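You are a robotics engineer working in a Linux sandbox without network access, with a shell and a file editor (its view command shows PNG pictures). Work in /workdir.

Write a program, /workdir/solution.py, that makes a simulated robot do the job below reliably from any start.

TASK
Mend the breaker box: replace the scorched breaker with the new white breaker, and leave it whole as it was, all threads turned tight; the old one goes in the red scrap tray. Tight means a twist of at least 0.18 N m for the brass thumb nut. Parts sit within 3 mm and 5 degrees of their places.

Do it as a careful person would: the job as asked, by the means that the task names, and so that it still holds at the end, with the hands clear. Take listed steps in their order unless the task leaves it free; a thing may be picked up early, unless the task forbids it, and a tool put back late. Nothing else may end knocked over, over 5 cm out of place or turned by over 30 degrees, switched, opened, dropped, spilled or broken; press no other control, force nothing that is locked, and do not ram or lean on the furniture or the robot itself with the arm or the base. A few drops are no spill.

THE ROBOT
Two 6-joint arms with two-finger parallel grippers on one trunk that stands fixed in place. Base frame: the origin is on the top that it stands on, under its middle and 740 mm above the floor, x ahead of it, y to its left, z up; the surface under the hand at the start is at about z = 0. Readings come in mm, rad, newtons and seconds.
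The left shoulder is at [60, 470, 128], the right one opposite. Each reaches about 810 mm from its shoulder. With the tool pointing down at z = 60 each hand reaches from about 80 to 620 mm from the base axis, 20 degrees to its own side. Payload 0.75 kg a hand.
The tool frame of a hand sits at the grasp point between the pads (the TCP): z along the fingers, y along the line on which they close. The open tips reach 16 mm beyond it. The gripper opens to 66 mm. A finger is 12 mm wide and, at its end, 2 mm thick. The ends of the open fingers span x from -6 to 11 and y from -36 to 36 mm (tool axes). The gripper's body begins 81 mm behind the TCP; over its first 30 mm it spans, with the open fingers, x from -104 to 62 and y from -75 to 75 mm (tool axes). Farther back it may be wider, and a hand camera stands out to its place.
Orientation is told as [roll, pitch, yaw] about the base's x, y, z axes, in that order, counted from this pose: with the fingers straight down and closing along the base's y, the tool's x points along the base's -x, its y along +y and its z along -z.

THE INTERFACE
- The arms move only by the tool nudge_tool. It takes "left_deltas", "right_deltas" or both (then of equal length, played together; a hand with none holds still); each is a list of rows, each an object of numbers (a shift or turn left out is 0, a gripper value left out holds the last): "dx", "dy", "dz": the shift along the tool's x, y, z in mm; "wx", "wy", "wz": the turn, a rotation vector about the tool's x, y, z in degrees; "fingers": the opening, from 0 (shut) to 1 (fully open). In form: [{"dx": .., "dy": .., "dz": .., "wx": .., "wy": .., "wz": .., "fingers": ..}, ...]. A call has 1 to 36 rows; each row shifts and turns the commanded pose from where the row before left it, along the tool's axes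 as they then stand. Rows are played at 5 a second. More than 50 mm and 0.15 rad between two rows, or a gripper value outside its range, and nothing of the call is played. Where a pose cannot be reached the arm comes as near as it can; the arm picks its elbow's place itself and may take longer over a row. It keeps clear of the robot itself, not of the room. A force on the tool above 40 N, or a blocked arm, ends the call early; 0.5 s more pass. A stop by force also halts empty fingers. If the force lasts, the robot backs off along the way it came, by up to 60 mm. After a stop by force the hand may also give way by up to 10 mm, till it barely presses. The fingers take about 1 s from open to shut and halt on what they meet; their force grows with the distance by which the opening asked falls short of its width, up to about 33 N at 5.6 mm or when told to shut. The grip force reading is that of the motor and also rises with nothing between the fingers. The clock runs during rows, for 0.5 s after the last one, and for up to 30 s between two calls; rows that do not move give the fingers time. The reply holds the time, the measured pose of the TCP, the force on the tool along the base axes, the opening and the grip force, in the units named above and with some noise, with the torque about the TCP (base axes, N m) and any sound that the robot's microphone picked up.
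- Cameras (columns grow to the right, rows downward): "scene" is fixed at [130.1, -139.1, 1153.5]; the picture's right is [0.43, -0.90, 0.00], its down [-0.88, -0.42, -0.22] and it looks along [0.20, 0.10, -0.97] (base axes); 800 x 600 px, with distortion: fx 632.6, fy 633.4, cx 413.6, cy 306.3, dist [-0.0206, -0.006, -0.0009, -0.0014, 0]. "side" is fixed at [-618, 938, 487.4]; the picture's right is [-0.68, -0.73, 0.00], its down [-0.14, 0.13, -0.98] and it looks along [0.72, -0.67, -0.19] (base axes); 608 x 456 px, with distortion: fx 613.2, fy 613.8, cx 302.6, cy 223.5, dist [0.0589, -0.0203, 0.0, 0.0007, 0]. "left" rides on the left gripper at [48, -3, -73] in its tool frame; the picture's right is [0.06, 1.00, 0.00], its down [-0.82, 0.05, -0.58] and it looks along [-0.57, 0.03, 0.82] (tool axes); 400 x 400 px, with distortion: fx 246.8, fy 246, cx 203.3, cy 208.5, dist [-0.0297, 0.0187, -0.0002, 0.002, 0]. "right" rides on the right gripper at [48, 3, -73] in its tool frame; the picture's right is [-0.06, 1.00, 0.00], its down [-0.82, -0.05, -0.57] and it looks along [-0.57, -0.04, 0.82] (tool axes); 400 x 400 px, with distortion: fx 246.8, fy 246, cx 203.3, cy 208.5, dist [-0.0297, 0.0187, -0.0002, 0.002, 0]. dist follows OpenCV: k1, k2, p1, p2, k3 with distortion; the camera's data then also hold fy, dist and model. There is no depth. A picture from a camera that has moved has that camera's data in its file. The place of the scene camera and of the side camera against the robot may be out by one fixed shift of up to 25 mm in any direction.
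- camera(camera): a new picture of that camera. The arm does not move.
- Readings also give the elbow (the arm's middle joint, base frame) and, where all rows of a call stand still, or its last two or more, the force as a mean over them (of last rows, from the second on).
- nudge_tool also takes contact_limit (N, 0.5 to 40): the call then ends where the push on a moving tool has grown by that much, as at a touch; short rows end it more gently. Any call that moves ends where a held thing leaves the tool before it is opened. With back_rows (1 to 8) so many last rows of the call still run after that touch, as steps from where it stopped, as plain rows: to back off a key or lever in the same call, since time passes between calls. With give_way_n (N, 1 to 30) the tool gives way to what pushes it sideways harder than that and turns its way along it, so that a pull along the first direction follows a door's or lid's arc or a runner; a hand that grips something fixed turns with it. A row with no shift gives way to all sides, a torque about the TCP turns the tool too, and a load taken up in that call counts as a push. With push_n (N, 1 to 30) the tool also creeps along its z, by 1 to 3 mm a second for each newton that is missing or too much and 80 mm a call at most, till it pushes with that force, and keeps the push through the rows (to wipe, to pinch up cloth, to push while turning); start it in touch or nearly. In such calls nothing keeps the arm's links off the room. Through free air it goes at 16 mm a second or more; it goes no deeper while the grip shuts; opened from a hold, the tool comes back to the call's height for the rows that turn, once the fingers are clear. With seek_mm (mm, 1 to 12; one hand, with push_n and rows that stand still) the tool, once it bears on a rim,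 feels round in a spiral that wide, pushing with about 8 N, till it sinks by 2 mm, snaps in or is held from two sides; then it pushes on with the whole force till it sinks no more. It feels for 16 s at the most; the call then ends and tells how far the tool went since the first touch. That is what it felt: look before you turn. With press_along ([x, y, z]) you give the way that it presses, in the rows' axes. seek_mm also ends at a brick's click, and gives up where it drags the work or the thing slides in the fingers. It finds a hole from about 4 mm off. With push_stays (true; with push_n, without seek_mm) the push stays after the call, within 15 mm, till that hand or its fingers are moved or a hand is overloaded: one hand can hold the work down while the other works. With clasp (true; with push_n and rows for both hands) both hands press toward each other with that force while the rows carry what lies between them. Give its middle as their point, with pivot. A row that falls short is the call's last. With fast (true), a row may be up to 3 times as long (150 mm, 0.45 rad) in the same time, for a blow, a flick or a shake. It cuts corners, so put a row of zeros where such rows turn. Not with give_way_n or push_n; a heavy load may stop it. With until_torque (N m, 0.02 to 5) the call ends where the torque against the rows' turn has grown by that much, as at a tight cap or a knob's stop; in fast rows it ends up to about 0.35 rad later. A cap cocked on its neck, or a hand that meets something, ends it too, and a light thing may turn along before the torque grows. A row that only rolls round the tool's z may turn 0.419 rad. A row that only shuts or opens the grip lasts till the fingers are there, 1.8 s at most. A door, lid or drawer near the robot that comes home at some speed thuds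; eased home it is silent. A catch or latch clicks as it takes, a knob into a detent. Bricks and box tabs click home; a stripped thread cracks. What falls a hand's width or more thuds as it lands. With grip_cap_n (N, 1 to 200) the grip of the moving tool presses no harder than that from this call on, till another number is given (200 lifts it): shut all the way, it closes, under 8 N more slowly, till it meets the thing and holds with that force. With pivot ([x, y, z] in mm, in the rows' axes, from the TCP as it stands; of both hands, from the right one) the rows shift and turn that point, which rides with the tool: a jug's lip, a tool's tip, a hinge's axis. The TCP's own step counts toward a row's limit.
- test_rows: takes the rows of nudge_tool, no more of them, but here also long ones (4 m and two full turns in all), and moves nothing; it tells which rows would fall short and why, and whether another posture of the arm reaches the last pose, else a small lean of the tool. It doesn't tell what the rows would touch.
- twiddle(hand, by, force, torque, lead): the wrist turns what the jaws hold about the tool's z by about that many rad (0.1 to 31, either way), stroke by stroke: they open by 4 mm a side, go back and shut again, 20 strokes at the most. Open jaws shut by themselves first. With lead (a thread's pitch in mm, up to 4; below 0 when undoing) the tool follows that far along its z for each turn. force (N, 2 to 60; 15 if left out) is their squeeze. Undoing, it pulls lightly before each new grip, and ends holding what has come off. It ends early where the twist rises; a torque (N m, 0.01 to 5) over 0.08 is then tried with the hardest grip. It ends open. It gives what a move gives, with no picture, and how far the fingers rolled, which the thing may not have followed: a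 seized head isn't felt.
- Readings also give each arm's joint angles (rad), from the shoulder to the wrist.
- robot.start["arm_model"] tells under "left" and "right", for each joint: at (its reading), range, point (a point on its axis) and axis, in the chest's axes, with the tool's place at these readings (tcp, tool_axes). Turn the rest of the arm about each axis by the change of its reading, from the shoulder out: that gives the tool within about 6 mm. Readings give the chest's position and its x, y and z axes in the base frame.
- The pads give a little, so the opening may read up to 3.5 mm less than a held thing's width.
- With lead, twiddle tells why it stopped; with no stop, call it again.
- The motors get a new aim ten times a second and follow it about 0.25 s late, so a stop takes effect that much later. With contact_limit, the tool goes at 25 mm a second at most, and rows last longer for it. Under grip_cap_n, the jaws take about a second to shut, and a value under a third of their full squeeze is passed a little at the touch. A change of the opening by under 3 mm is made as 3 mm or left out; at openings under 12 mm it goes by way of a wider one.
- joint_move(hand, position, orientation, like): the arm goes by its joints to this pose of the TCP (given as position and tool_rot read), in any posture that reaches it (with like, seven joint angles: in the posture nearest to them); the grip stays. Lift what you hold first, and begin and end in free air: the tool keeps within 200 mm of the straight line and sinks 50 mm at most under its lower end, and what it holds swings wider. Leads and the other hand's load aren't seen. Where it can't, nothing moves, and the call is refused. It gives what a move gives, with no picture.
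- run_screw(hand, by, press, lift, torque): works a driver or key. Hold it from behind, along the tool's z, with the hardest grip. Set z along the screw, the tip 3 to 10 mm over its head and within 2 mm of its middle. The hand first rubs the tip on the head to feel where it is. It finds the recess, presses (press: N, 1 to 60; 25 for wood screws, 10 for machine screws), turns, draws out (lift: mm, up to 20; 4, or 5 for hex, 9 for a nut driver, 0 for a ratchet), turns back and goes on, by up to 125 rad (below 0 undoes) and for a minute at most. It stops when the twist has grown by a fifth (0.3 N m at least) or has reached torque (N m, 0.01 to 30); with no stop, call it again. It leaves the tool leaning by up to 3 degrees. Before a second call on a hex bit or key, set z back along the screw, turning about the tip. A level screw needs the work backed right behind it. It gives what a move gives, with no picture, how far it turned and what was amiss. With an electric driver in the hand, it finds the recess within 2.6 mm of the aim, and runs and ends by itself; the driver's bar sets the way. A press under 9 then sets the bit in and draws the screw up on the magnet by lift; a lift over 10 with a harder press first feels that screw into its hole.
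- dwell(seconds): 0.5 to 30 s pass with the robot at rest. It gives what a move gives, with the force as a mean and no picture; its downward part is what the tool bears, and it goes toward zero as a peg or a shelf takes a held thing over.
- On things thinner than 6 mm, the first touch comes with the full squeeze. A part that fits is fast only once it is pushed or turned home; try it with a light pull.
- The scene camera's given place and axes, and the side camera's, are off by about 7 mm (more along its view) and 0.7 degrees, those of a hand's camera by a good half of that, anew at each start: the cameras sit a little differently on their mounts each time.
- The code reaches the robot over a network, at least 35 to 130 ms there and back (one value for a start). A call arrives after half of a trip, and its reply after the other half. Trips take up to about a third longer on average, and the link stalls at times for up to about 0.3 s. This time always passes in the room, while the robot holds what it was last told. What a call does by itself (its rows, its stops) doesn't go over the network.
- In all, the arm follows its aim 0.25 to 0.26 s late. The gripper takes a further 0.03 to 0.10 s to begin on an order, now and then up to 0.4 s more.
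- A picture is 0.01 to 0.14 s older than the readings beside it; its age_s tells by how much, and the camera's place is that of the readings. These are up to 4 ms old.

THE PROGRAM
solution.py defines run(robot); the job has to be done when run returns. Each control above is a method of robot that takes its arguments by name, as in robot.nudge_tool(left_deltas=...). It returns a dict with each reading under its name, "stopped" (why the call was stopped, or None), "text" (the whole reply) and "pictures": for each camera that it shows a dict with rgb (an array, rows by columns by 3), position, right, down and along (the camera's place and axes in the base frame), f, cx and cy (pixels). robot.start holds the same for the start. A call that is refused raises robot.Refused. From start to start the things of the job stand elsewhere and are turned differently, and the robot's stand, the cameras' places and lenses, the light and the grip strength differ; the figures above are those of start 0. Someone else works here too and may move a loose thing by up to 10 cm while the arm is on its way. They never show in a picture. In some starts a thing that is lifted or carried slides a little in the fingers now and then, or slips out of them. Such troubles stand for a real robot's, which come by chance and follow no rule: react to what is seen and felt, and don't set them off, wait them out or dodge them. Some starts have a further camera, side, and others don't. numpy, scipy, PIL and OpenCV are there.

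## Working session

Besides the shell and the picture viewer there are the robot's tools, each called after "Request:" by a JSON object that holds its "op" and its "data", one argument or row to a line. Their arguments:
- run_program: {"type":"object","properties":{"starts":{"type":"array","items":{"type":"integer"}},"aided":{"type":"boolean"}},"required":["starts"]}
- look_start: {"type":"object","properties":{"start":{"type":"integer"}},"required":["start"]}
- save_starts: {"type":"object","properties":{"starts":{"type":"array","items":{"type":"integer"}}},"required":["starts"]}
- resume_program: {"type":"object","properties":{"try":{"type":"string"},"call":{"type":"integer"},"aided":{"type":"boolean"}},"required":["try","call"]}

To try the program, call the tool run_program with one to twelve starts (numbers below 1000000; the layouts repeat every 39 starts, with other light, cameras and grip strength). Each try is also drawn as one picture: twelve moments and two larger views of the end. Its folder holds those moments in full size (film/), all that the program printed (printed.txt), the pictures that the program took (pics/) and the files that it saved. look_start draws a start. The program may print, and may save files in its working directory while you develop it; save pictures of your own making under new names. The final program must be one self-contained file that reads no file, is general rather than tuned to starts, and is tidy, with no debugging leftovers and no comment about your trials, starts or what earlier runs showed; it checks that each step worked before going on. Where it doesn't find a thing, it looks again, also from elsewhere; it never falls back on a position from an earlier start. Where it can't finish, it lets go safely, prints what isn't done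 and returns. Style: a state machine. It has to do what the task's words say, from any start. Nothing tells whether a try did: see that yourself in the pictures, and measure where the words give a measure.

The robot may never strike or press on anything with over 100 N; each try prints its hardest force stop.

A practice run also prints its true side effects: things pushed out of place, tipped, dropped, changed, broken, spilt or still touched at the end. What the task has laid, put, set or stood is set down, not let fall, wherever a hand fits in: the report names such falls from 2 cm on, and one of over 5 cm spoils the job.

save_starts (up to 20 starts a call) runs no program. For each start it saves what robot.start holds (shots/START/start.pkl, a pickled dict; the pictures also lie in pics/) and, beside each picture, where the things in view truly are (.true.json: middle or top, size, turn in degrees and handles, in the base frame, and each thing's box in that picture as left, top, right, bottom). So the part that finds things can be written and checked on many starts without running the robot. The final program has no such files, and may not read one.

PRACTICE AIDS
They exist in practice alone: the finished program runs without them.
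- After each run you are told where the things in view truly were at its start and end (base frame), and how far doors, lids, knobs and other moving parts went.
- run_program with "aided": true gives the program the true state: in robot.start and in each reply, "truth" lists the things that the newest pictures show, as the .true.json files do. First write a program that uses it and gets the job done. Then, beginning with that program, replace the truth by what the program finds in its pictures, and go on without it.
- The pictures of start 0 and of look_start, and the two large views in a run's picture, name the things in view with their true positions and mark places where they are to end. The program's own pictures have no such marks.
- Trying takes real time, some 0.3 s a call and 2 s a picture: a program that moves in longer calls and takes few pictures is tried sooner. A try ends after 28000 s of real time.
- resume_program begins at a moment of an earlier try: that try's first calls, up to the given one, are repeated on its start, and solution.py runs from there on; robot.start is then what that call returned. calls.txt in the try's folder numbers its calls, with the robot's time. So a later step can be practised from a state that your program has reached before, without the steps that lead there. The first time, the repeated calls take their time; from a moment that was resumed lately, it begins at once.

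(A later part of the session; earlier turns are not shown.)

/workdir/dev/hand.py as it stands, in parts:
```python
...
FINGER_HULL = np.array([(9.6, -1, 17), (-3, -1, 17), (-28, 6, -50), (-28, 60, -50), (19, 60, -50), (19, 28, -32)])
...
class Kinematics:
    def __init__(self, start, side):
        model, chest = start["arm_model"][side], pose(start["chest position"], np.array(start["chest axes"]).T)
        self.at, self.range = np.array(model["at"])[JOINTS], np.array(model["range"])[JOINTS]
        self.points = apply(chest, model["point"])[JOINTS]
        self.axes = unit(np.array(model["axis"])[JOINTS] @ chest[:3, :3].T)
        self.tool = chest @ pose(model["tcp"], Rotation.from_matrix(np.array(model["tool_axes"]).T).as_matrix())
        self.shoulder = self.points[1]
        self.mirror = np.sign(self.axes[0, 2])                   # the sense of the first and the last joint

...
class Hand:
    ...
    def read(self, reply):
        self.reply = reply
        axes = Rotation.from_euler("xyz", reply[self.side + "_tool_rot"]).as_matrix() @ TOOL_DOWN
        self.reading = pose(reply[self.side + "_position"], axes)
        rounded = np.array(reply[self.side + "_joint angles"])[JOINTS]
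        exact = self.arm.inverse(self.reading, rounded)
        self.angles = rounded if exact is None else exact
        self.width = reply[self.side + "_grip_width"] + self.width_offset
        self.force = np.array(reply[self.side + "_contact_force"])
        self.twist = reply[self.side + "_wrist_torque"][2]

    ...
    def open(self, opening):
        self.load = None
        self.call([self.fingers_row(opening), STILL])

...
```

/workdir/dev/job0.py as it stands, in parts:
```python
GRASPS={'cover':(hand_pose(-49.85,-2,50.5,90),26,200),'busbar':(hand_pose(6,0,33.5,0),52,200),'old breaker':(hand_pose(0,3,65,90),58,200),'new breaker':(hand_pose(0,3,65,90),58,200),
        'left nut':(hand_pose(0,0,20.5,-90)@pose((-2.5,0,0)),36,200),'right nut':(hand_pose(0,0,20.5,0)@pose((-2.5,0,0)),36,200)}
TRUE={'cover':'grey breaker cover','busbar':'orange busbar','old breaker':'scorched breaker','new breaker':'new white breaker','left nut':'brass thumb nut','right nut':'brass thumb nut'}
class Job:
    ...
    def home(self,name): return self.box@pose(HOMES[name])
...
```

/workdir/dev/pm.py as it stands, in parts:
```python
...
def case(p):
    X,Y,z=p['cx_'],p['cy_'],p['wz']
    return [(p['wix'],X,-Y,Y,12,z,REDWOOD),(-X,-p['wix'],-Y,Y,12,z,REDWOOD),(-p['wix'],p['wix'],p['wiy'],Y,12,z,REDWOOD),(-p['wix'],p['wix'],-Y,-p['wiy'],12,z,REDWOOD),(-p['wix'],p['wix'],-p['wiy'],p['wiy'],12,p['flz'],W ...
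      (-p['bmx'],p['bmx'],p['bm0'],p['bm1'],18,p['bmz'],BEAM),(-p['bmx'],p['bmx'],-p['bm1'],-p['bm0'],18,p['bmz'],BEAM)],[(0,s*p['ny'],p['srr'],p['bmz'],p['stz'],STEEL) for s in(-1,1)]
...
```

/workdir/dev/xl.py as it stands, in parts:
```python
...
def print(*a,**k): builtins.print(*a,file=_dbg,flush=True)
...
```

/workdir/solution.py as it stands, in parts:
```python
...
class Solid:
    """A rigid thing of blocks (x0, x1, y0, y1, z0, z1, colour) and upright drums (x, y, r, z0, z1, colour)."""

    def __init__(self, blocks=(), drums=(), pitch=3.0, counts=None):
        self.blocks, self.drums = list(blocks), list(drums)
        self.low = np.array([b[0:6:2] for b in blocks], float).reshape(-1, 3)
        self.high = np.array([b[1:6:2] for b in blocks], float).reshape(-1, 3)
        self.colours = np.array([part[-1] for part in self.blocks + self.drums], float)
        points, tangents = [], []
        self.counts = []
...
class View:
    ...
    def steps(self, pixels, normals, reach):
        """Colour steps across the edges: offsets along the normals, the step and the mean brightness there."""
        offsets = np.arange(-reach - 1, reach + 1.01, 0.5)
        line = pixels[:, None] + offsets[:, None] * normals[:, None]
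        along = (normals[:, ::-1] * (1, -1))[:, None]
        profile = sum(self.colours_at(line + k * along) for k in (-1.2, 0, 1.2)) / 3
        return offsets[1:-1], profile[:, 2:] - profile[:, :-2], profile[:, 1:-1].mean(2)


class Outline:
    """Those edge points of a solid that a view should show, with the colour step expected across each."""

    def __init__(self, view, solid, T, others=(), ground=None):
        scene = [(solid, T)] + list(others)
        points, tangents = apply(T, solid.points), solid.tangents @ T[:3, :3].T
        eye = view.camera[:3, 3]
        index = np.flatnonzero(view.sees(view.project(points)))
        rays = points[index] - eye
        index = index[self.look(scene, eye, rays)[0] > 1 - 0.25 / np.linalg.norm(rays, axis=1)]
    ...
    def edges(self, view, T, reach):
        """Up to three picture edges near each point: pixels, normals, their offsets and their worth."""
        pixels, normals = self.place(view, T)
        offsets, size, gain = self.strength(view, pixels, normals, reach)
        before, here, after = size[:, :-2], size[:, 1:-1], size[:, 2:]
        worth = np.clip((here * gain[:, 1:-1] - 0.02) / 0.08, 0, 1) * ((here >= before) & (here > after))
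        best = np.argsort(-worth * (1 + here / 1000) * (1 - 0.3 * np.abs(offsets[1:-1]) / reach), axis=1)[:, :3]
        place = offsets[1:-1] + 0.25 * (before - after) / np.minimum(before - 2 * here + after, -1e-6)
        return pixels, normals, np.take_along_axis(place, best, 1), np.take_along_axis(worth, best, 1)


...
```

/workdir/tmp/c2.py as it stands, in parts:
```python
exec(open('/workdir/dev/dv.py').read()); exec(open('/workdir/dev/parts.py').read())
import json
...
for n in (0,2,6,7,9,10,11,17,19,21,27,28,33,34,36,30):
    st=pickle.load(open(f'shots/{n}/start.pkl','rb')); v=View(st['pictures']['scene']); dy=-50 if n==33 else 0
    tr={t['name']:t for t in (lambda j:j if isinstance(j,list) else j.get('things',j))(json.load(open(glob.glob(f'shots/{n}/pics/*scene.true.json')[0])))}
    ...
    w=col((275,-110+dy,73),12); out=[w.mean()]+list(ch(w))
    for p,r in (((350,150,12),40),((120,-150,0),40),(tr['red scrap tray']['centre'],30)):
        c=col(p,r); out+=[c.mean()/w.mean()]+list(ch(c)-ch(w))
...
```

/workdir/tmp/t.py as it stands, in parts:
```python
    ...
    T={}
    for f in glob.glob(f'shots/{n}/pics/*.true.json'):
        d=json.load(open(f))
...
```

View /workdir/start0/pics/000_side.png

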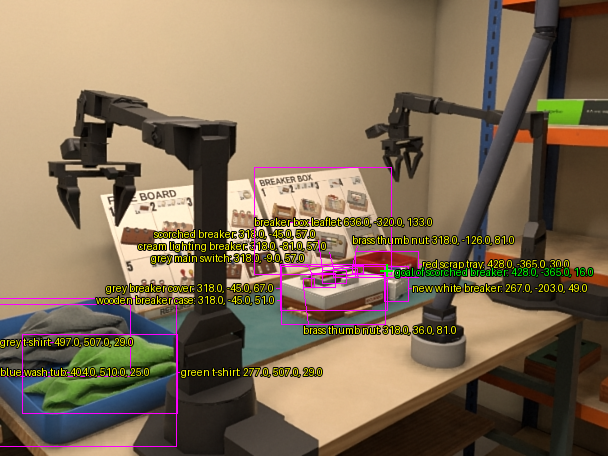

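```bash
cd /workdir; mkdir -p dev/old; cp dev/*.py dev/old/; cat > dev/head.py <<'E'
"""Replace the scorched breaker in the breaker box.

The thumb nuts, the cover and the busbar come off and are parked, the scorched breaker goes into the scrap tray, and
the box is built up again round the new breaker.  The arms are soft, so every close move is corrected by the hand's
camera, which fits edge models of the parts to its pictures.  The state machine is the class Job at the end.
"""
import collections
import functools
import itertools
import math

import cv2
import numpy as np
from scipy.optimize import least_squares
from scipy.spatial.transform import Rotation

E
cat > dev/geom.py <<'E'
# --------------------------------------------------------------------------
# Poses are 4 x 4 matrices in mm.  A twist is [shift, rotation vector].
# --------------------------------------------------------------------------
TOOL_DOWN = np.diag([-1.0, 1.0, -1.0])
inv = np.linalg.inv


def pose(place=(0, 0, 0), axes=None):
    T = np.eye(4)
    T[:3, 3] = place
    if axes is not None:
        T[:3, :3] = axes
    return T


def turn(vector):
    return Rotation.from_rotvec(vector).as_matrix()


def turn_vector(axes):
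    return Rotation.from_matrix(axes).as_rotvec()


def turned(x=0.0, y=0.0, z=0.0):
    """A pure turn, by a rotation vector in degrees."""
    return pose(axes=turn(np.radians((x, y, z))))


def flat(x, y, z, yaw=0.0):
    """Pose of a level thing; yaw in degrees."""
    return pose((x, y, z)) @ turned(z=yaw)


def hand_pose(x, y, z, yaw):
    """Tool pose with the fingers down."""
    return flat(x, y, z, yaw) @ pose(axes=TOOL_DOWN)


def apply(T, points):
    return np.asarray(points, float) @ T[:3, :3].T + T[:3, 3]


def from_twist(v):
    return pose(v[:3], turn(v[3:]))


def to_twist(T):
    return np.r_[T[:3, 3], turn_vector(T[:3, :3])]


def raised(T, height):
    return pose((0, 0, height)) @ T


def backed(T, distance):
    """A tool pose drawn back along its fingers."""
    return T @ pose((0, 0, -distance))


def swung(T, point, vector):
    """T turned about a point by a rotation vector, both in the frame that T is given in."""
    return pose(point, turn(vector)) @ pose(-np.asarray(point, float)) @ T


def yaw_of(T):
    return math.degrees(math.atan2(T[1, 0] - T[0, 1], T[0, 0] + T[1, 1]))


def hand_yaw(T):
    return yaw_of(T @ pose(axes=TOOL_DOWN))


def tilt_of(T):
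    return math.degrees(math.acos(np.clip(T[2, 2], -1, 1)))


def hand_tilt(T):
    return 180 - tilt_of(T)


def apart(one, other):
    """Distance and angle in degrees between two poses."""
    twist = to_twist(inv(one) @ other)
    return np.linalg.norm(twist[:3]), math.degrees(np.linalg.norm(twist[3:]))


def wrap(degrees):
    return (degrees + 180) % 360 - 180


def spread(shift, angle):
    """Standard deviations of a twist, from mm and degrees."""
    return np.r_[np.broadcast_to(shift, 3), np.radians(np.broadcast_to(angle, 3))]


def unit(vectors):
    return vectors / np.maximum(np.linalg.norm(vectors, axis=-1, keepdims=True), 1e-9)


def lattice(*ranges):
    return np.array(list(itertools.product(*ranges)), float)


E
cat > dev/vis.py <<'E'
# --------------------------------------------------------------------------
# Seeing: colours tell where a thing may be, its edges tell how it lies.
# --------------------------------------------------------------------------
TEAL, TABLE = (75, 110, 113), (186, 169, 145)          # the board and the table top


class Solid:
    """A rigid thing of blocks (x0, x1, y0, y1, z0, z1, colour) and upright drums (x, y, r, z0, z1, colour)."""

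    def __init__(self, blocks=(), drums=()):
        self.drums = list(drums)
        self.low = np.array([block[0:6:2] for block in blocks], float).reshape(-1, 3)
        self.high = np.array([block[1:6:2] for block in blocks], float).reshape(-1, 3)
        self.colours = np.array([piece[-1] for piece in (*blocks, *drums)], float)
        self.hulls, points, tangents = [], [], []
        for low, high in zip(self.low, self.high):
            self.hulls.append(lattice(*zip(low, high)))
            for axis, length in enumerate(high - low):
                count = int(length / min(3.0, 1.0 + length / 12)) if length > 2.5 else 0
                for corner in ((0, 0), (0, 1), (1, 0), (1, 1)):
                    edge = np.tile(np.where(np.insert(corner, axis, 0), high, low), (count, 1))
                    edge[:, axis] += length * (np.arange(count) + 0.5) / max(count, 1)
                    points.append(edge)
                    tangents.append(np.tile(np.eye(3)[axis], (count, 1)))
        for x, y, radius, z0, z1, _ in drums:
            angle = np.linspace(0, 2 * math.pi, 48 if radius > 5.5 else 12, endpoint=False)
            for z in (z0, z1):
                points.append(np.c_[x + radius * np.cos(angle), y + radius * np.sin(angle), np.full(len(angle), z)])
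                tangents.append(np.c_[-np.sin(angle), np.cos(angle), np.zeros(len(angle))])
            self.hulls.append(np.vstack(points[-2:]))
        self.points, self.tangents = np.vstack(points), np.vstack(tangents)

    def cast(self, eye, rays):
        """For each ray: its parameter at the first hit (inf for none), and the colour and the normal there."""
        rays = np.where(np.abs(rays) < 1e-9, 1e-9, rays)
        one, other = (self.low - eye) / rays[:, None], (self.high - eye) / rays[:, None]
        enter, leave = np.minimum(one, other), np.maximum(one, other).min(2)
        normals, enter = [-np.eye(3)[enter.argmax(2)] * np.sign(rays)[:, None]], enter.max(2)
        hits = [np.where((enter < leave) & (enter > 0), enter, np.inf)]
        for x, y, radius, z0, z1, _ in self.drums:
            offset = eye[:2] - (x, y)
            a, b = (rays[:, :2] ** 2).sum(1), rays[:, :2] @ offset
            square = b * b - a * (offset @ offset - radius ** 2)
            root = np.sqrt(np.maximum(square, 0))
            one, other = (z0 - eye[2]) / rays[:, 2], (z1 - eye[2]) / rays[:, 2]
            cap, wall = np.minimum(one, other), (-b - root) / a
            enter, leave = np.maximum(cap, wall), np.minimum(np.maximum(one, other), (-b + root) / a)
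            hits.append(np.where((square > 0) & (enter < leave) & (enter > 0), enter, np.inf)[:, None])
            outward = np.c_[unit(offset + wall[:, None] * rays[:, :2]), np.zeros(len(rays))]
            normals.append(np.where((cap > wall)[:, None], -np.sign(rays) * (0, 0, 1), outward)[:, None])
        hits = np.hstack(hits)
        row, first = np.arange(len(rays)), hits.argmin(1)
        return hits[row, first], self.colours[first], np.hstack(normals)[row, first]


class Group:
    """Several (solid, pose) that act as one solid."""

    def __init__(self, placed):
        self.placed = list(placed)

    @functools.cached_property
    def points(self):
        return np.vstack([apply(T, solid.points) for solid, T in self.placed])

    @functools.cached_property
    def tangents(self):
        return np.vstack([solid.tangents @ T[:3, :3].T for solid, T in self.placed])

    @functools.cached_property
    def hulls(self):
        return [apply(T, hull) for solid, T in self.placed for hull in solid.hulls]

    @functools.cached_property
    def colours(self):
        return [colour for solid, _ in self.placed for colour in solid.colours]

    def cast(self, eye, rays):
        near, colour, normal = np.full(len(rays), np.inf), np.zeros((len(rays), 3)), np.zeros((len(rays), 3))
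        for solid, T in self.placed:
            hit, paint, facing = solid.cast(apply(inv(T), eye), rays @ T[:3, :3])
            nearer = hit < near
            near[nearer], colour[nearer], normal[nearer] = hit[nearer], paint[nearer], facing[nearer] @ T[:3, :3].T
        return near, colour, normal


def chroma(rgb):
    rgb = np.asarray(rgb, np.float32) + 8
    return np.log(rgb[..., 0::2] / rgb[..., 1:2])


def tinted(tints, colour, slack=0.0):
    """Which of these chromas pass for a colour; strong colours vary more."""
    wanted = chroma(colour)
    return np.linalg.norm(tints - wanted, axis=-1) < 0.075 + 0.3 * np.linalg.norm(wanted) + slack


class View:
    """One picture with the pose of its camera; free marks the pixels that the hand does not hide."""

    def __init__(self, picture, camera=None):
        self.smooth = cv2.GaussianBlur(picture["rgb"].astype(np.float32), (0, 0), 0.6)
        self.focal = np.array([picture["f"], picture.get("fy", picture["f"])])
        self.centre = np.array([picture["cx"], picture["cy"]])
        self.dist = np.array(picture.get("dist", np.zeros(5)), float)
        axes = Rotation.from_matrix(np.array([picture[k] for k in ("right", "down", "along")]).T).as_matrix()
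        self.camera = pose(picture["position"], axes) if camera is None else camera
        self.free = np.zeros(self.smooth.shape[:2], np.uint8)
        self.free[4:-4, 4:-4] = 1

    @property
    def eye(self):
        return self.camera[:3, 3]

    def project(self, points):
        local = apply(inv(self.camera), points)
        x, y = np.clip(local[:, :2] / np.maximum(local[:, 2:], 1.0), -2, 2).T
        k1, k2, p1, p2 = self.dist[:4]
        square = x * x + y * y
        gain = 1 + k1 * square + k2 * square ** 2
        bent = np.c_[x * gain + 2 * p1 * x * y + p2 * (square + 2 * x * x),
                     y * gain + 2 * p2 * x * y + p1 * (square + 2 * y * y)]
        return np.where(local[:, 2:] > 5, bent * self.focal + self.centre, -1000.0)

    def ray(self, pixel):
        matrix = np.array([[self.focal[0], 0, self.centre[0]], [0, self.focal[1], self.centre[1]], [0, 0, 1]])
        plane = cv2.undistortPoints(np.asarray(pixel, float).reshape(1, 1, 2), matrix, self.dist).ravel()
        return self.camera[:3, :3] @ np.r_[plane, 1.0]

    def pixels_per_mm(self, point):
        return self.focal[0] / np.linalg.norm(point - self.eye)

    def read(self, image, pixels):
        """The values of an image of the picture's size; 0 outside of it."""
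        column, row = np.round(pixels).astype(int).T
        inside = (column >= 0) & (row >= 0) & (column < image.shape[1]) & (row < image.shape[0])
        return image[row * inside, column * inside] * inside

    def shadow(self, hulls, margin=0):
        """The pixels that these convex hulls cover, and a margin round them."""
        covered = np.zeros_like(self.free)
        for hull in hulls:
            pixels = self.project(hull)
            pixels = pixels[pixels[:, 0] > -1000]
            if len(pixels) > 2:
                cv2.fillConvexPoly(covered, cv2.convexHull(np.round(pixels).astype(np.int32)), 1)
        return cv2.dilate(covered, np.ones((2 * margin + 1,) * 2, np.uint8)) > 0

    @functools.cached_property
    def balanced(self):
        """Chroma and brightness without the camera's cast and exposure, going by the board and the table."""
        tints, light = chroma(cv2.GaussianBlur(self.smooth, (0, 0), 0.8)), self.smooth.mean(2)
        usable = (self.free > 0) & (light > 40)
        counts = np.histogram2d(*tints[usable].T, bins=np.linspace(-0.81, 0.81, 82))[0]
        counts = np.sqrt(cv2.GaussianBlur(counts, (0, 0), 1.5))
        casts = lattice(range(-10, 11), range(-10, 11)).astype(int)
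        score = sum(weight * counts[tuple((casts + np.round(chroma(colour) / 0.02).astype(int) + 40).T)]
                    for colour, weight in ((TEAL, 1.0), (TABLE, 0.7), ((200, 200, 200), 0.4)))
        tints = tints - 0.02 * casts[(score * (1 - (casts ** 2).sum(1) / 500)).argmax()]
        gains = np.concatenate([light[usable & tinted(tints, colour)] / np.mean(colour) for colour in (TEAL, TABLE)])
        return tints, light / (np.percentile(gains, 65) if len(gains) else 1.0)

    def shows(self, colour, slack=0.0):
        tints, light = self.balanced
        return tinted(tints, colour, slack) & (light > np.mean(colour) * (0.62 if np.ptp(colour) < 20 else 0.3))

    def colours_at(self, pixels):
        pixels = pixels.astype(np.float32)
        return cv2.remap(self.smooth, pixels[..., 0], pixels[..., 1], cv2.INTER_LINEAR,
                         borderMode=cv2.BORDER_REPLICATE)

    def normals(self, points, tangents):
        pixels = self.project(points)
        along = unit(self.project(points + 0.1 * tangents) - pixels)
        return pixels, along[:, ::-1] * (1, -1)

    def steps(self, pixels, normals, reach):
        """Colour steps across the edges: offsets along the normals, the step and the mean brightness there."""
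        offsets = np.arange(-reach - 1, reach + 1.01, 0.5)
        line = pixels[:, None] + offsets[:, None] * normals[:, None]
        along = (normals[:, ::-1] * (1, -1))[:, None]
        profile = sum(self.colours_at(line + k * along) for k in (-1.2, 0, 1.2)) / 3
        return offsets[1:-1], profile[:, 2:] - profile[:, :-2], profile[:, 1:-1].mean(2)


class Outline:
    """Those edge points of a solid that a view should show, with the colour step expected across each."""

    def __init__(self, view, solid, T, others=(), most=2500):
        scene = Group([(solid, T), *others])
        points, tangents = apply(T, solid.points), solid.tangents @ T[:3, :3].T
        index = np.flatnonzero(view.read(view.free, view.project(points)))
        index = index[::len(index) // most + 1]
        rays = points[index] - view.eye
        index = index[scene.cast(view.eye, rays)[0] > 1 - 0.25 / np.linalg.norm(rays, axis=1)]
        rays = points[index] - view.eye
        distance = np.linalg.norm(rays, axis=1)
        across = np.cross(tangents[index], unit(rays))
        clear = np.linalg.norm(across, axis=1) > 0.3
        across = unit(across) * 1.3 * distance[:, None] / view.focal[0]
        near, colour, normal = map(np.array, zip(*(scene.cast(view.eye, rays + k * across) for k in (-1, 1))))
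        colour[np.isinf(near)], normal[np.isinf(near)] = TABLE, (0, 0, 1)
        step = colour[1] - colour[0]
        lit = np.diff(colour * (0.6 + 0.4 * np.maximum(normal[..., 2:], 0)), axis=0)[0]
        gap = np.ptp(np.minimum(near, 9), axis=0) * distance
        keep = clear & ((np.linalg.norm(step, axis=1) > 45) | ((normal[0] * normal[1]).sum(1) < 0.7) | (gap > 12))
        index = index[keep]
        self.points, self.tangents = solid.points[index], solid.tangents[index]
        pixels, normals = view.normals(points[index], tangents[index])
        side = np.sign(((view.project(points[index] + across[keep]) - pixels) * normals).sum(1))
        self.sure = ((np.linalg.norm(lit, axis=1) > 60) & ((step * lit).sum(1) >= 0))[keep]
        self.step = unit(lit[keep]) * (side * self.sure)[:, None]

    def place(self, view, T):
        return view.normals(apply(T, self.points), self.tangents @ T[:3, :3].T)

    def edges(self, view, T, reach):
        """Up to three picture edges near each point: pixels, normals, their offsets and their worth."""
        pixels, normals = self.place(view, T)
        offsets, steps, brightness = view.steps(pixels, normals, reach)
        size = np.linalg.norm(steps, axis=2)
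        agrees = (steps * self.step[:, None]).sum(2) / np.maximum(size, 1e-6)
        gain = np.where(self.sure[:, None], np.clip(0.6 + agrees, 0, 1), 0.8) / (brightness + 40)
        before, here, after = size[:, :-2], size[:, 1:-1], size[:, 2:]
        worth = np.clip((here * gain[:, 1:-1] - 0.02) / 0.08, 0, 1) * ((here >= before) & (here > after))
        best = np.argsort(-worth * (1 + here / 1000) * (1 - 0.3 * np.abs(offsets[1:-1]) / reach), axis=1)[:, :3]
        place = offsets[1:-1] + 0.25 * (before - after) / np.minimum(before - 2 * here + after, -1e-6)
        return pixels, normals, np.take_along_axis(place, best, 1), np.take_along_axis(worth, best, 1)


Fit = collections.namedtuple("Fit", "pose share count")   # count edge points were found, this share of those expected
PROBES = np.diag(spread(0.01, 0.005))


def merit(found):
    return found.share * found.count / (found.count + 25)


def fit(view, solid, T, doubt, others=(), pivot=None, reaches=(8, 5, 3, 2)):
    """Refine the pose T of a solid, which is right within doubt: a twist about the pivot, or about itself."""
    pivot = T if pivot is None else pivot
    carried, twist = inv(pivot) @ T, np.zeros(6)
    for reach in reaches:
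        outline = Outline(view, solid, T, others)
        if len(outline.points) < 10:
            return Fit(T, 0.0, 0)
        pixels, normals, offsets, worth = outline.edges(view, T, reach)

        def moved(v):
            return ((view.project(apply(pivot @ from_twist(v) @ carried, outline.points)) - pixels) * normals).sum(1)

        slope = np.stack([(moved(twist + probe) - moved(twist)) / probe.sum() for probe in PROBES], 1)
        for width in np.geomspace(0.6 * reach, max(0.2 * reach, 0.6), 5):
            misses = offsets - moved(twist)[:, None]
            weights = worth / (1 + (misses / width) ** 2) ** 2
            row, choice = np.arange(len(misses)), weights.argmax(1)
            miss, weight = misses[row, choice], weights[row, choice] / (1.5 * width) ** 2
            normal = slope.T @ (slope * weight[:, None]) + np.diag(doubt ** -2.0)
            twist = twist + np.linalg.solve(normal, slope.T @ (weight * miss) - twist / doubt ** 2)
        T = pivot @ from_twist(twist) @ carried
    found = (np.abs(miss) < 0.9) & (worth[row, choice] > 0.1)
    return Fit(T, found.mean(), int(found.sum()))


def search(view, solid, guesses, reach, others, slack):
    """Slide guessed poses, turned wrong by up to slack degrees, over the picture by up to reach mm.

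    Gives (score, pose, middle of its outline, shift in pixels) for each, the best first.
    """
    points = apply(guesses[0], solid.points)
    scale = view.pixels_per_mm(points.mean(0))
    coarse = np.clip(scale * np.linalg.norm(points.std(0)) * math.radians(slack) / 1.6, 1.0, 5.0)
    small = cv2.resize(cv2.GaussianBlur(view.smooth, (0, 0), coarse), None, fx=1 / coarse, fy=1 / coarse)
    free = cv2.resize(view.free.astype(np.float32), small.shape[1::-1], interpolation=cv2.INTER_AREA) > 0.99
    gain = (free / (small.mean(2) + 40))[..., None].astype(np.float32)
    span = int(min(reach * scale, 130) / coarse) + 1
    slopes = [np.pad(cv2.Sobel(small, cv2.CV_32F, *order) * gain / 8, ((span + 1,) * 2, (span + 1,) * 2, (0, 0)))
              for order in ((1, 0), (0, 1))]
    results = []
    for T in guesses:
        outline = Outline(view, solid, T, others, most=600)
        if len(outline.points) < 10:
            continue
        pixels, normals = outline.place(view, T)
        score = np.zeros((2 * span + 1,) * 2, np.float32)
        for pixel, normal, sure, wanted in zip(pixels, normals.astype(np.float32), outline.sure, outline.step):
            column, row = np.round((pixel + 0.5) / coarse + 0.5).astype(int)
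            window = np.s_[row:row + 2 * span + 1, column:column + 2 * span + 1]
            step = normal[0] * slopes[0][window] + normal[1] * slopes[1][window]
            score += np.clip(step @ wanted.astype(np.float32), -0.02, 0.05) if sure else 0.5 * np.minimum(np.abs(step).max(2), 0.05)
        shift = (np.array(np.unravel_index(score.argmax(), score.shape))[::-1] - span) * coarse
        results.append((score.max() / (len(pixels) + 20), T, apply(T, outline.points).mean(0), shift))
    return sorted(results, key=lambda result: -result[0])


def align(view, solid, guesses, doubt, reach, others=(), pivot=None, slack=3.0, keep=2):
    """The best fit that begins from any of the guesses, each slid to where it matches the picture."""
    best = Fit(guesses[0], 0.0, 0)
    for _, T, middle, shift in search(view, solid, guesses, reach, others, slack)[:keep]:
        about = T if pivot is None else pivot
        local, twist = apply(inv(about), [middle]), np.zeros(6)
        wanted = view.project([middle])[0] + shift
        for _ in range(3):
            at = np.array([view.project(apply(about @ from_twist(twist + v), local))[0] for v in (np.zeros(6), *PROBES)])
            slope = ((at[1:] - at[0]) / PROBES.sum(1)[:, None]).T * doubt
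            twist = twist + doubt * np.linalg.lstsq(slope, wanted - at[0], rcond=None)[0]
        T = about @ from_twist(twist) @ inv(about) @ T
        found = fit(view, solid, T, doubt, others, pivot, (12, 8, 5, 3, 2))
        best = max(best, fit(view, solid, found.pose, doubt, others, pivot, (4, 2)), key=merit)
    return best


def track(view, solid, T, doubt, reach, others=(), pivot=None, turns=((0, 0, 0),)):
    """Fit a solid near T, unless it fits clearly better slid by up to reach mm and turned by one of the turns."""
    near = fit(view, solid, T, doubt, others, pivot)
    about = T if pivot is None else pivot
    guesses = [about @ turned(*each) @ inv(about) @ T for each in turns]
    far = align(view, solid, guesses, doubt, reach, others, pivot)
    return far if merit(far) > merit(near) + 0.06 else near


E
cat > dev/parts.py <<'E'
# --------------------------------------------------------------------------
# The things, in mm.  Box frame: origin on the table under the middle of the
# case, x toward the busbar, y along the row of breakers.
# --------------------------------------------------------------------------
GREY, WHITE, CREAM, SLATE = (195, 195, 195), (215, 215, 215), (215, 210, 175), (130, 130, 135)
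RED, GREEN, BLUE, BLACK = (200, 55, 55), (55, 125, 60), (45, 80, 160), (50, 50, 50)
BROWN, WOOD, REDWOOD, BEAM = (95, 70, 45), (95, 55, 30), (135, 75, 50), (205, 170, 120)
BRASS, BORE, STEEL, ORANGE, SCRAP_RED = (190, 143, 50), (85, 65, 25), (165, 165, 165), (190, 90, 34), (150, 47, 42)
BOARD_TOP, BOARD_FRONT, TRAY_FLOOR = 12.0, -125.0, 4.0
PADS = np.array([3.0, 0.0, 10.5])                      # the middle of the pads in the tool frame


def breaker(body, mark):
    blocks = [(-40, 40, -17.5, 17.5, 0, 43.8, body), (-22.3, 22.3, -17.5, 17.5, 43.8, 66.2, body),
              (-11.8, -4.1, -15, 15, 66.2, 72.6, mark)]
    stripe = [] if mark == BLACK else [(16.1, 19.9, -16.2, 16.2, 66.2, 66.3, mark)]
    return Solid(blocks + stripe, [(31.2, y, 2.6, 43.8, 43.9, BLACK) for y in (-9, 9)])


COVER = Solid([(-72, -24, -102, 102, 27, 30, GREY), (24, 72, -102, 102, 27, 30, GREY),
               (-24, 24, 55.5, 102, 27, 30, GREY), (-24, 24, -102, -55.5, 27, 30, GREY),
               (-72, -70.5, -102, 102, 0, 27, GREY), (70.5, 72, -102, 102, 0, 27, GREY),
               (-70.5, 70.5, 100.5, 102, 0, 27, GREY), (-70.5, 70.5, -102, -100.5, 0, 27, GREY),
               (24.4, 50.4, -59.2, 59.2, 30, 45.2, GREY), (-54.3, -45.4, -24.2, 24.2, 30, 48, GREY)])
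NUT = Solid(drums=[(0, 0, 12.5, 3.4, 15.9, BRASS), (0, 0, 7.4, 0, 3.4, BRASS), (0, 0, 2.9, -0.05, 15.95, BORE)])
BUSBAR = Solid([(-6.3, 6.5, -52.9, 52.9, 8, 13, ORANGE), (-1.1, 6.45, -19.6, 19.6, 13, 27.2, ORANGE)],
               [(0, y, 1.2, 0, 8, ORANGE) for y in (-45, -27, -9, 9, 27, 45)])
CASE = Group([(Solid([(61.5, 69.8, -99.7, 99.7, 12, 41.6, REDWOOD), (-69.8, -61.5, -99.7, 99.7, 12, 41.6, REDWOOD),
                      (-61.5, 61.5, 91.2, 99.7, 12, 41.6, REDWOOD), (-61.5, 61.5, -99.7, -91.2, 12, 41.6, REDWOOD),
                      (-61.5, 61.5, -91.2, 91.2, 12, 19, WOOD),
                      (-61, 61, 71.1, 91, 19, 68.6, BEAM), (-61, 61, -91, -71.1, 19, 68.6, BEAM)],
                     [(0, y, 2.1, 68.6, 90, STEEL) for y in (-81, 81)]), pose()),
              (breaker(SLATE, RED), pose((0, 36, 20))), (breaker(CREAM, GREEN), pose((0, -36, 20)))])
TRAY = Solid([(-60, 60, -60, 60, 0, TRAY_FLOOR, SCRAP_RED)]
             + [(x, x + 5, -65, 65, 0, 35, SCRAP_RED) for x in (-65, 60)]
             + [(-60, 60, y, y + 5, 0, 35, SCRAP_RED) for y in (-65, 60)])
BOARD = Solid([(BOARD_FRONT, 205, -400, 400, 0, BOARD_TOP, TEAL)])
CLEATS = Solid([(-81, 81, -26, 26, 12, 22, BEAM), (-26, 26, -111, 111, 12, 22, BEAM)])
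BEYOND_BOARD = Solid([(192 + 30 * k, 420, -600, 600, 0, 38 + 42 * k, BLACK) for k in range(5)]
                     + [(-125, 420, 408, 600, 0, 90, BLACK)])
ROBOT_FEET = Solid(drums=[(0, 0, 52, 0, 60, BLACK), (0, 0, 30, 0, 900, BLACK)]
                   + [(20, y, 110, 0, 200, BLACK) for y in (-470, 470)])

Grip = collections.namedtuple("Grip", "pose width lean fitting")     # pose: the tool's, in the frame of the part


def grips_at(point, yaws, width, most_lean, fitting=True):
    """Ways to take a part with the pads at a point; the fitting ones serve to put it into the box."""
    leans = np.arange(-most_lean, most_lean + 1, 4)
    return [Grip(hand_pose(*point, yaw) @ turned(y=lean) @ pose(-PADS), width, lean, fitting and abs(lean) <= 12)
            for yaw in yaws for lean in leans]


class Thing:
    """Something to be found.  Its lyings are the ways it can rest, the proper one first."""

    def __init__(self, name, solid, colours, lyings=((0, 0),), period=360):
        self.name, self.solid, self.colours, self.period = name, solid, colours, period
        self.corners = np.vstack(solid.hulls)
        low, high = self.corners.min(0), self.corners.max(0)
        self.middle, self.size = (low + high) / 2, high - low
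        self.shell = lattice(*(np.linspace(a, b, int((b - a) / 9) + 2) for a, b in zip(low, high)))
        self.lyings = [self.rested(turned(*each)) for each in lyings]
        self.place = None                              # its pose while it lies about and is not lost
        self.last_seen = None                          # the point at which to begin a search

    def rested(self, T):
        """T, shifted to rest on the origin."""
        return pose(-np.r_[apply(T, self.middle)[:2], apply(T, self.corners)[:, 2].min()]) @ T


class Part(Thing):
    """A part of the box.  Entry: the height over its home at which it meets the others; push: to get it home."""

    def __init__(self, name, solid, colours, lyings, home, grips, yaws, entry, push=0, side="right", seated=True):
        super().__init__(name, solid, colours, lyings)
        self.home, self.grips, self.yaws, self.entry, self.push, self.side = pose(home), grips, yaws, entry, push, side
        self.is_nut = solid is NUT
        self.seat = self.home if seated else None      # its pose in the box frame while it is in the box
        self.astray = False                            # it lies where it was not put
        self.done = False
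        self.wound = 0.0                               # degrees that a nut was screwed down


def make_nut(side, y, yaw):
    grips = grips_at((0, 0, 10), range(0, 360, 30), 24.5, 180)
    return Part(side + " thumb nut", NUT, (BRASS, WHITE), ((0, 0), (0, 90), (0, 180)), (0, y, 73), grips, (yaw,), 17, side=side)


def make_breaker(name, body, mark, seated):
    grips = grips_at((0, 0, 54.5), (90, -90), 44.5, 60)
    for x in (-22, 22):
        grips += grips_at((x, 0, 25), (0, 180), 35.0, 180, fitting=False)
    lyings = ((0, 0), (90, 0), (-90, 0), (0, 90), (0, -90))
    return Part(name, breaker(body, mark), (body,), lyings, (0, 0, 20), grips, (90, -90), 72.6, 23, seated=seated)


def make_cover():
    return Part("cover", COVER, (GREY,), ((0, 0),), (0, 0, 43), grips_at((-49.85, 0, 40), (90, -90), 9.0, 12), (90,), 23)


def make_busbar():
    grips = grips_at((3, 0, 23), (0, 180), 39.0, 64)
    return Part("busbar", BUSBAR, (ORANGE,), ((0, 0), (0, 90), (0, -110)), (31.2, 0, 56), grips, (0,), 8, 23)


class Relief:
    """The heights of things over the table, spread sideways by a margin."""
    CELL, CORNER, SHAPE = 2.0, np.array([-200.0, -720.0]), (480, 720)

    def __init__(self, placed, margin=0.0):
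        self.heights = np.zeros(self.SHAPE, np.float32)
        for hull in sorted(Group(placed).hulls, key=lambda hull: hull[:, 2].max()):
            cv2.fillConvexPoly(self.heights, cv2.convexHull(self.cells(hull)[:, ::-1].copy()), float(hull[:, 2].max()))
        width = 2 * round(margin / self.CELL) + 1
        self.heights = cv2.dilate(self.heights, cv2.getStructuringElement(cv2.MORPH_ELLIPSE, (width, width)))

    def cells(self, points):
        return np.round((points[:, :2] - self.CORNER) / self.CELL).astype(np.int32)

    def at(self, points):
        return self.heights[tuple(np.clip(self.cells(points), 0, np.subtract(self.SHAPE, 1)).T)]

    def room(self, points):
        """How far these points could go down."""
        return (points[:, 2] - self.at(points)).min()


class Bench:
    """What is known of the things on the table."""
    AREA = ((30, 535), (-500, 500))                    # where things are looked for
    LYING_DOUBT = spread((10, 10, 4), (5, 5, 8))

    def __init__(self):
        self.nuts = [make_nut("left", 81, -90), make_nut("right", -81, 90)]
        self.cover, self.busbar = make_cover(), make_busbar()
        self.old, self.new = make_breaker("scorched breaker", BROWN, BLACK, True), make_breaker("new breaker", WHITE, BLUE, False)
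        self.parts = [*self.nuts, self.cover, self.busbar, self.old, self.new]
        self.tray = Thing("scrap tray", TRAY, (SCRAP_RED,), period=90)
        self.case = Thing("breaker box", self.assembly(), (GREY,))
        self.case.lyings = [raised(pose(), -BOARD_TOP)]
        self.strangers = []                            # (solid, pose) of unknown things that were seen in the way

    @property
    def box(self):
        return self.case.place

    def assembly(self, without=None):
        return Group([(CASE, pose())] + [(p.solid, p.seat) for p in self.parts if p.seat is not None and p is not without])

    def loose(self, without=None):
        return [(t.solid, t.place) for t in (self.tray, *self.parts) if t.place is not None and t is not without]

    def scene(self, without=None):
        """All that is known to be in sight, as (solid, pose)."""
        if self.box is None:
            return [(BOARD, pose((320, 0, 0)))]
        return [(BOARD, self.box), (self.assembly(without), self.box)] + self.loose(without)

    def relief(self, margin=0.0, without=None):
        fixed = [] if self.box is None else [(CLEATS, self.box), (BEYOND_BOARD, self.box), (ROBOT_FEET, pose())]
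        return Relief(self.scene(without) + fixed + self.strangers, margin)

    def patches(self, view, thing, others):
        """Pixels at which a patch of the thing's colour and size shows that is no known thing, the likeliest first."""
        known, found = Group(others), []
        level = BOARD_TOP + thing.size[2] / 2
        scale = view.focal[0] / (view.eye[2] - level) * 0.85
        blur = max(1.5, 0.22 * thing.size.max() * scale)
        for rank, colour in enumerate(thing.colours):
            alike = [hull for hull, paint in zip(known.hulls, known.colours) if tinted(chroma(paint), colour, 0.05)]
            mask = view.shows(colour) & (view.free > 0) & ~view.shadow(alike, 2 + round(3 * scale))
            mask = cv2.morphologyEx(mask.astype(np.float32), cv2.MORPH_OPEN, np.ones((2 + round(2 * scale),) * 2))
            density = cv2.GaussianBlur(mask, (0, 0), blur) - 0.7 * cv2.GaussianBlur(mask, (0, 0), 2.5 * blur)
            peaks = (density == cv2.dilate(density, np.ones((int(2 * blur) + 3,) * 2))) & (density > 0.04)
            for row, column in np.argwhere(peaks):
                ray = view.ray((column, row))
                x, y, _ = view.eye + ray * (level - view.eye[2]) / min(ray[2], -1e-3)
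                if self.AREA[0][0] < x < self.AREA[0][1] and self.AREA[1][0] < y < self.AREA[1][1]:
                    found.append((rank - density[row, column], (column, row)))
        return [pixel for _, pixel in sorted(found)]

    @staticmethod
    def support(view, pixel, height, relief):
        """The point that bears a thing whose middle, so high above it, is seen at this pixel."""
        ray = view.ray(pixel)
        points = view.eye + ray * ((np.arange(100, -1, -1.0) + height - view.eye[2]) / ray[2])[:, None] - (0, 0, height)
        return points[np.argmax(points[:, 2] <= relief.at(points) + 0.01)]

    def detect(self, view, thing, carried=()):
        """The best fit of a thing anywhere in a view, lying in any of its ways."""
        others, relief = self.scene(thing) + list(carried), self.relief(without=thing)
        best, reach = Fit(None, 0.0, 0), 12 + 0.3 * thing.size.max()
        for pixel in self.patches(view, thing, others)[:3]:
            for lying in thing.lyings:
                point = self.support(view, pixel, apply(lying, thing.middle)[2] - min(lying[2, 3], 0) * 0, relief)
                round_one = thing.solid is NUT and abs(lying[2, 2]) > 0.9
                guesses = [flat(*point, yaw) @ lying for yaw in range(0, 1 if round_one else thing.period, 12)]
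                found = align(view, thing.solid, guesses, self.LYING_DOUBT, reach, others, flat(*point), slack=6, keep=3)
                best = max(best, found, key=merit)
            if merit(best) > 0.6:
                break
        return best


E
sed -i 's/ - min(lying\[2, 3\], 0) \* 0, relief)/, relief)/' dev/parts.py
cat > dev/dv.py <<'E'
# dev helpers
import sys,pickle,os,glob,time
for _f in ('head','geom','vis','hand','parts'): exec(open(f'/workdir/dev/{_f}.py').read())
np.set_printoptions(precision=1,suppress=True,linewidth=200)
def tw(T): v=to_twist(T); return np.r_[v[:3],np.degrees(v[3:])]
def rd(rep,side): return pose(rep[side+'_position'],Rotation.from_euler('xyz',rep[side+'_tool_rot']).as_matrix()@TOOL_DOWN)
def shots(path):
    log=pickle.load(open(path,'rb')); last=log[0]['rep']; out=[]
    for i,l in enumerate(log[1:],1):
        if l['name']=='camera':
            side=l['kw']['camera']
            out.append(dict(i=i,side=side,tag=l.get('tag'),pic=l['rep']['pictures'][side],rep=last,truth=l['rep'].get('truth')))
        elif 'left_position' in l['rep']: last=l['rep']
    return out
def handview(s,mount,T=None):
    T=rd(s['rep'],s['side']) if T is None else T; v=View(s['pic'],T@mount); w=s['rep'][s['side']+'_grip_width']
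    v.free[v.shadow([apply(T,(FINGER_HULL+(0,w/2,0))*(1,k,1)) for k in(-1,1)])]=0; return v
def draw(view,items,sc=2,rot=True,txt='',others=()):
    im=(255*(view.smooth[...,::-1]/255.)**.7).astype(np.uint8); im=cv2.resize(im,None,fx=sc,fy=sc,interpolation=cv2.INTER_CUBIC)
    for k,(solid,T) in enumerate(items):
        if T is None: continue
        o=Outline(view,solid,T,[x for j,x in enumerate(items) if j!=k and x[1] is not None]+list(others))
        if len(o.points)==0: continue
        px,n,off,w=o.edges(view,T,2); ok=((np.abs(off)<.9)&(w>.1)).any(1)
        for u,g in zip(px,ok): cv2.circle(im,tuple(int(round(((v+.5)*sc-.5)*16)) for v in u),16 if sc>1.3 else 10,(0,255,0) if g else (255,0,255),-1,cv2.LINE_AA,4)
    if rot and im.shape[0]==im.shape[1]: im=cv2.rotate(im,cv2.ROTATE_180)
    cv2.putText(im,txt,(4,16),0,.5,(0,255,255),1); return im
def mont(ims,cols,out='/workdir/tmp/a.png'):
    h=max(i.shape[0] for i in ims); w=max(i.shape[1] for i in ims)
    ims=[cv2.copyMakeBorder(i,0,h-i.shape[0],0,w-i.shape[1],0) for i in ims]
    while len(ims)%cols: ims.append(np.zeros_like(ims[0]))
    cv2.imwrite(out,np.vstack([np.hstack(ims[i:i+cols]) for i in range(0,len(ims),cols)]))
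E
cat > tmp/f1.py <<'E'
exec(open('/workdir/dev/dv.py').read())
import json
for n in range(40):
    st=pickle.load(open(f'shots/{n}/start.pkl','rb')); v=View(st['pictures']['scene'])
    tr={}
    for f in glob.glob(f'shots/{n}/pics/*.true.json'):
        j=json.load(open(f)); tr.update({t['name']:t for t in (j if isinstance(j,list) else j.get('things',j))})
    B=Bench(); out=[]; t0=time.time()
    for th,nm in ((B.case,'grey breaker cover'),(B.tray,'red scrap tray'),(B.new,'new white breaker')):
        P=B.patches(v,th,B.scene(th)); R=B.relief(without=th); c=np.array(tr[nm]['centre'])
        d=[np.linalg.norm((v.eye+v.ray(p)*(c[2]+10-v.eye[2])/v.ray(p)[2]-c)[:2]) for p in P]
        out.append('%s'%[int(x) for x in d[:4]])
        if th is B.case:
            T=flat(c[0],c[1],0); f=align(v,th.solid,[T],spread((25,25,15),1),40,[(BOARD,T)]); v.camera=T@inv(f.pose)@v.camera; th.place=T; out.append('reg %.2f %d'%(f.share,f.count))
    print(n,*out,'%.1f'%(time.time()-t0))
E
python3 tmp/f1.py
```

```text
0 [72, 46, 290] reg 0.87 430 [1] [22, 14, 301] 0.5
1 [71, 58, 543, 234] reg 0.85 476 [19] [23, 480] 0.6
2 [67, 48, 267] reg 0.80 333 [22] [22, 10, 373] 0.5
3 [214, 50, 64, 285] reg 0.86 390 [1] [12, 473] 0.5
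4 [64] reg 0.79 402 [55] [23, 424, 429] 0.6
5 [53, 64, 289] reg 0.85 443 [8] [16, 446, 307] 0.5
6 [57, 295] reg 0.90 414 [54] [19, 175, 452, 505] 0.5
7 [39, 63] reg 0.90 409 [72] [23, 445] 0.5
8 [53, 80, 197] reg 0.84 458 [4] [18, 551, 240, 414] 0.6
9 [69, 193] reg 0.90 442 [73, 65] [21, 279, 388] 0.5
10 [63] reg 0.89 384 [45] [12, 441, 118] 0.5
11 [42] reg 0.90 456 [5] [25, 407] 0.5
12 [63] reg 0.90 468 [82, 79] [17, 457, 326] 0.5
13 [73, 79, 47, 216] reg 0.77 330 [22] [22, 15, 426] 0.6
14 [56, 289] reg 0.85 420 [76, 79] [22, 438] 0.5
15 [60, 291] reg 0.80 401 [56] [22, 460] 0.5
16 [40] reg 0.88 504 [46, 74] [8, 428] 0.5
17 [75, 48] reg 0.91 422 [2] [22, 447, 349] 0.6
18 [58] reg 0.81 356 [53] [14, 444] 0.5
19 [58] reg 0.79 370 [11] [27, 347] 0.5
20 [71, 49, 274] reg 0.86 478 [1] [21, 311, 273] 0.6
21 [40] reg 0.89 497 [43, 79] [63, 4, 432, 382] 0.6
22 [61] reg 0.84 471 [15] [21, 332] 0.5
23 [78, 66] reg 0.80 411 [28] [11, 280, 326] 0.5
24 [65, 65, 269] reg 0.79 367 [18] [23, 18, 477] 0.5
25 [43, 284] reg 0.83 457 [18] [22, 358, 212, 313] 0.5
26 [41, 45, 266] reg 0.81 450 [67] [20, 402] 0.6
27 [55, 66] reg 0.87 411 [5] [12, 302, 305, 341] 0.5
28 [39, 264] reg 0.89 449 [40] [15, 319] 0.5
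29 [64, 65] reg 0.90 441 [4] [19, 357, 73] 0.6
30 [56] reg 0.87 432 [14] [17, 429] 0.5
31 [57, 50, 205, 277] reg 0.88 490 [26] [20, 409] 0.6
32 [53, 288] reg 0.87 495 [38] [12, 405] 0.5
33 [60, 52] reg 0.90 505 [5] [17, 302, 331] 0.5
34 [52, 44] reg 0.81 415 [6] [14, 261, 422] 0.5
35 [43, 264] reg 0.82 397 [11] [21, 422] 0.5
36 [84, 168] reg 0.90 448 [6] [21, 347] 0.5
37 [47, 74, 222] reg 0.88 492 [24] [22, 383, 183] 0.5
38 [51, 70] reg 0.87 398 [61, 70] [25, 476, 477] 0.6
39 [56, 54, 282] reg 0.81 425 [59] [19, 302] 0.6
```

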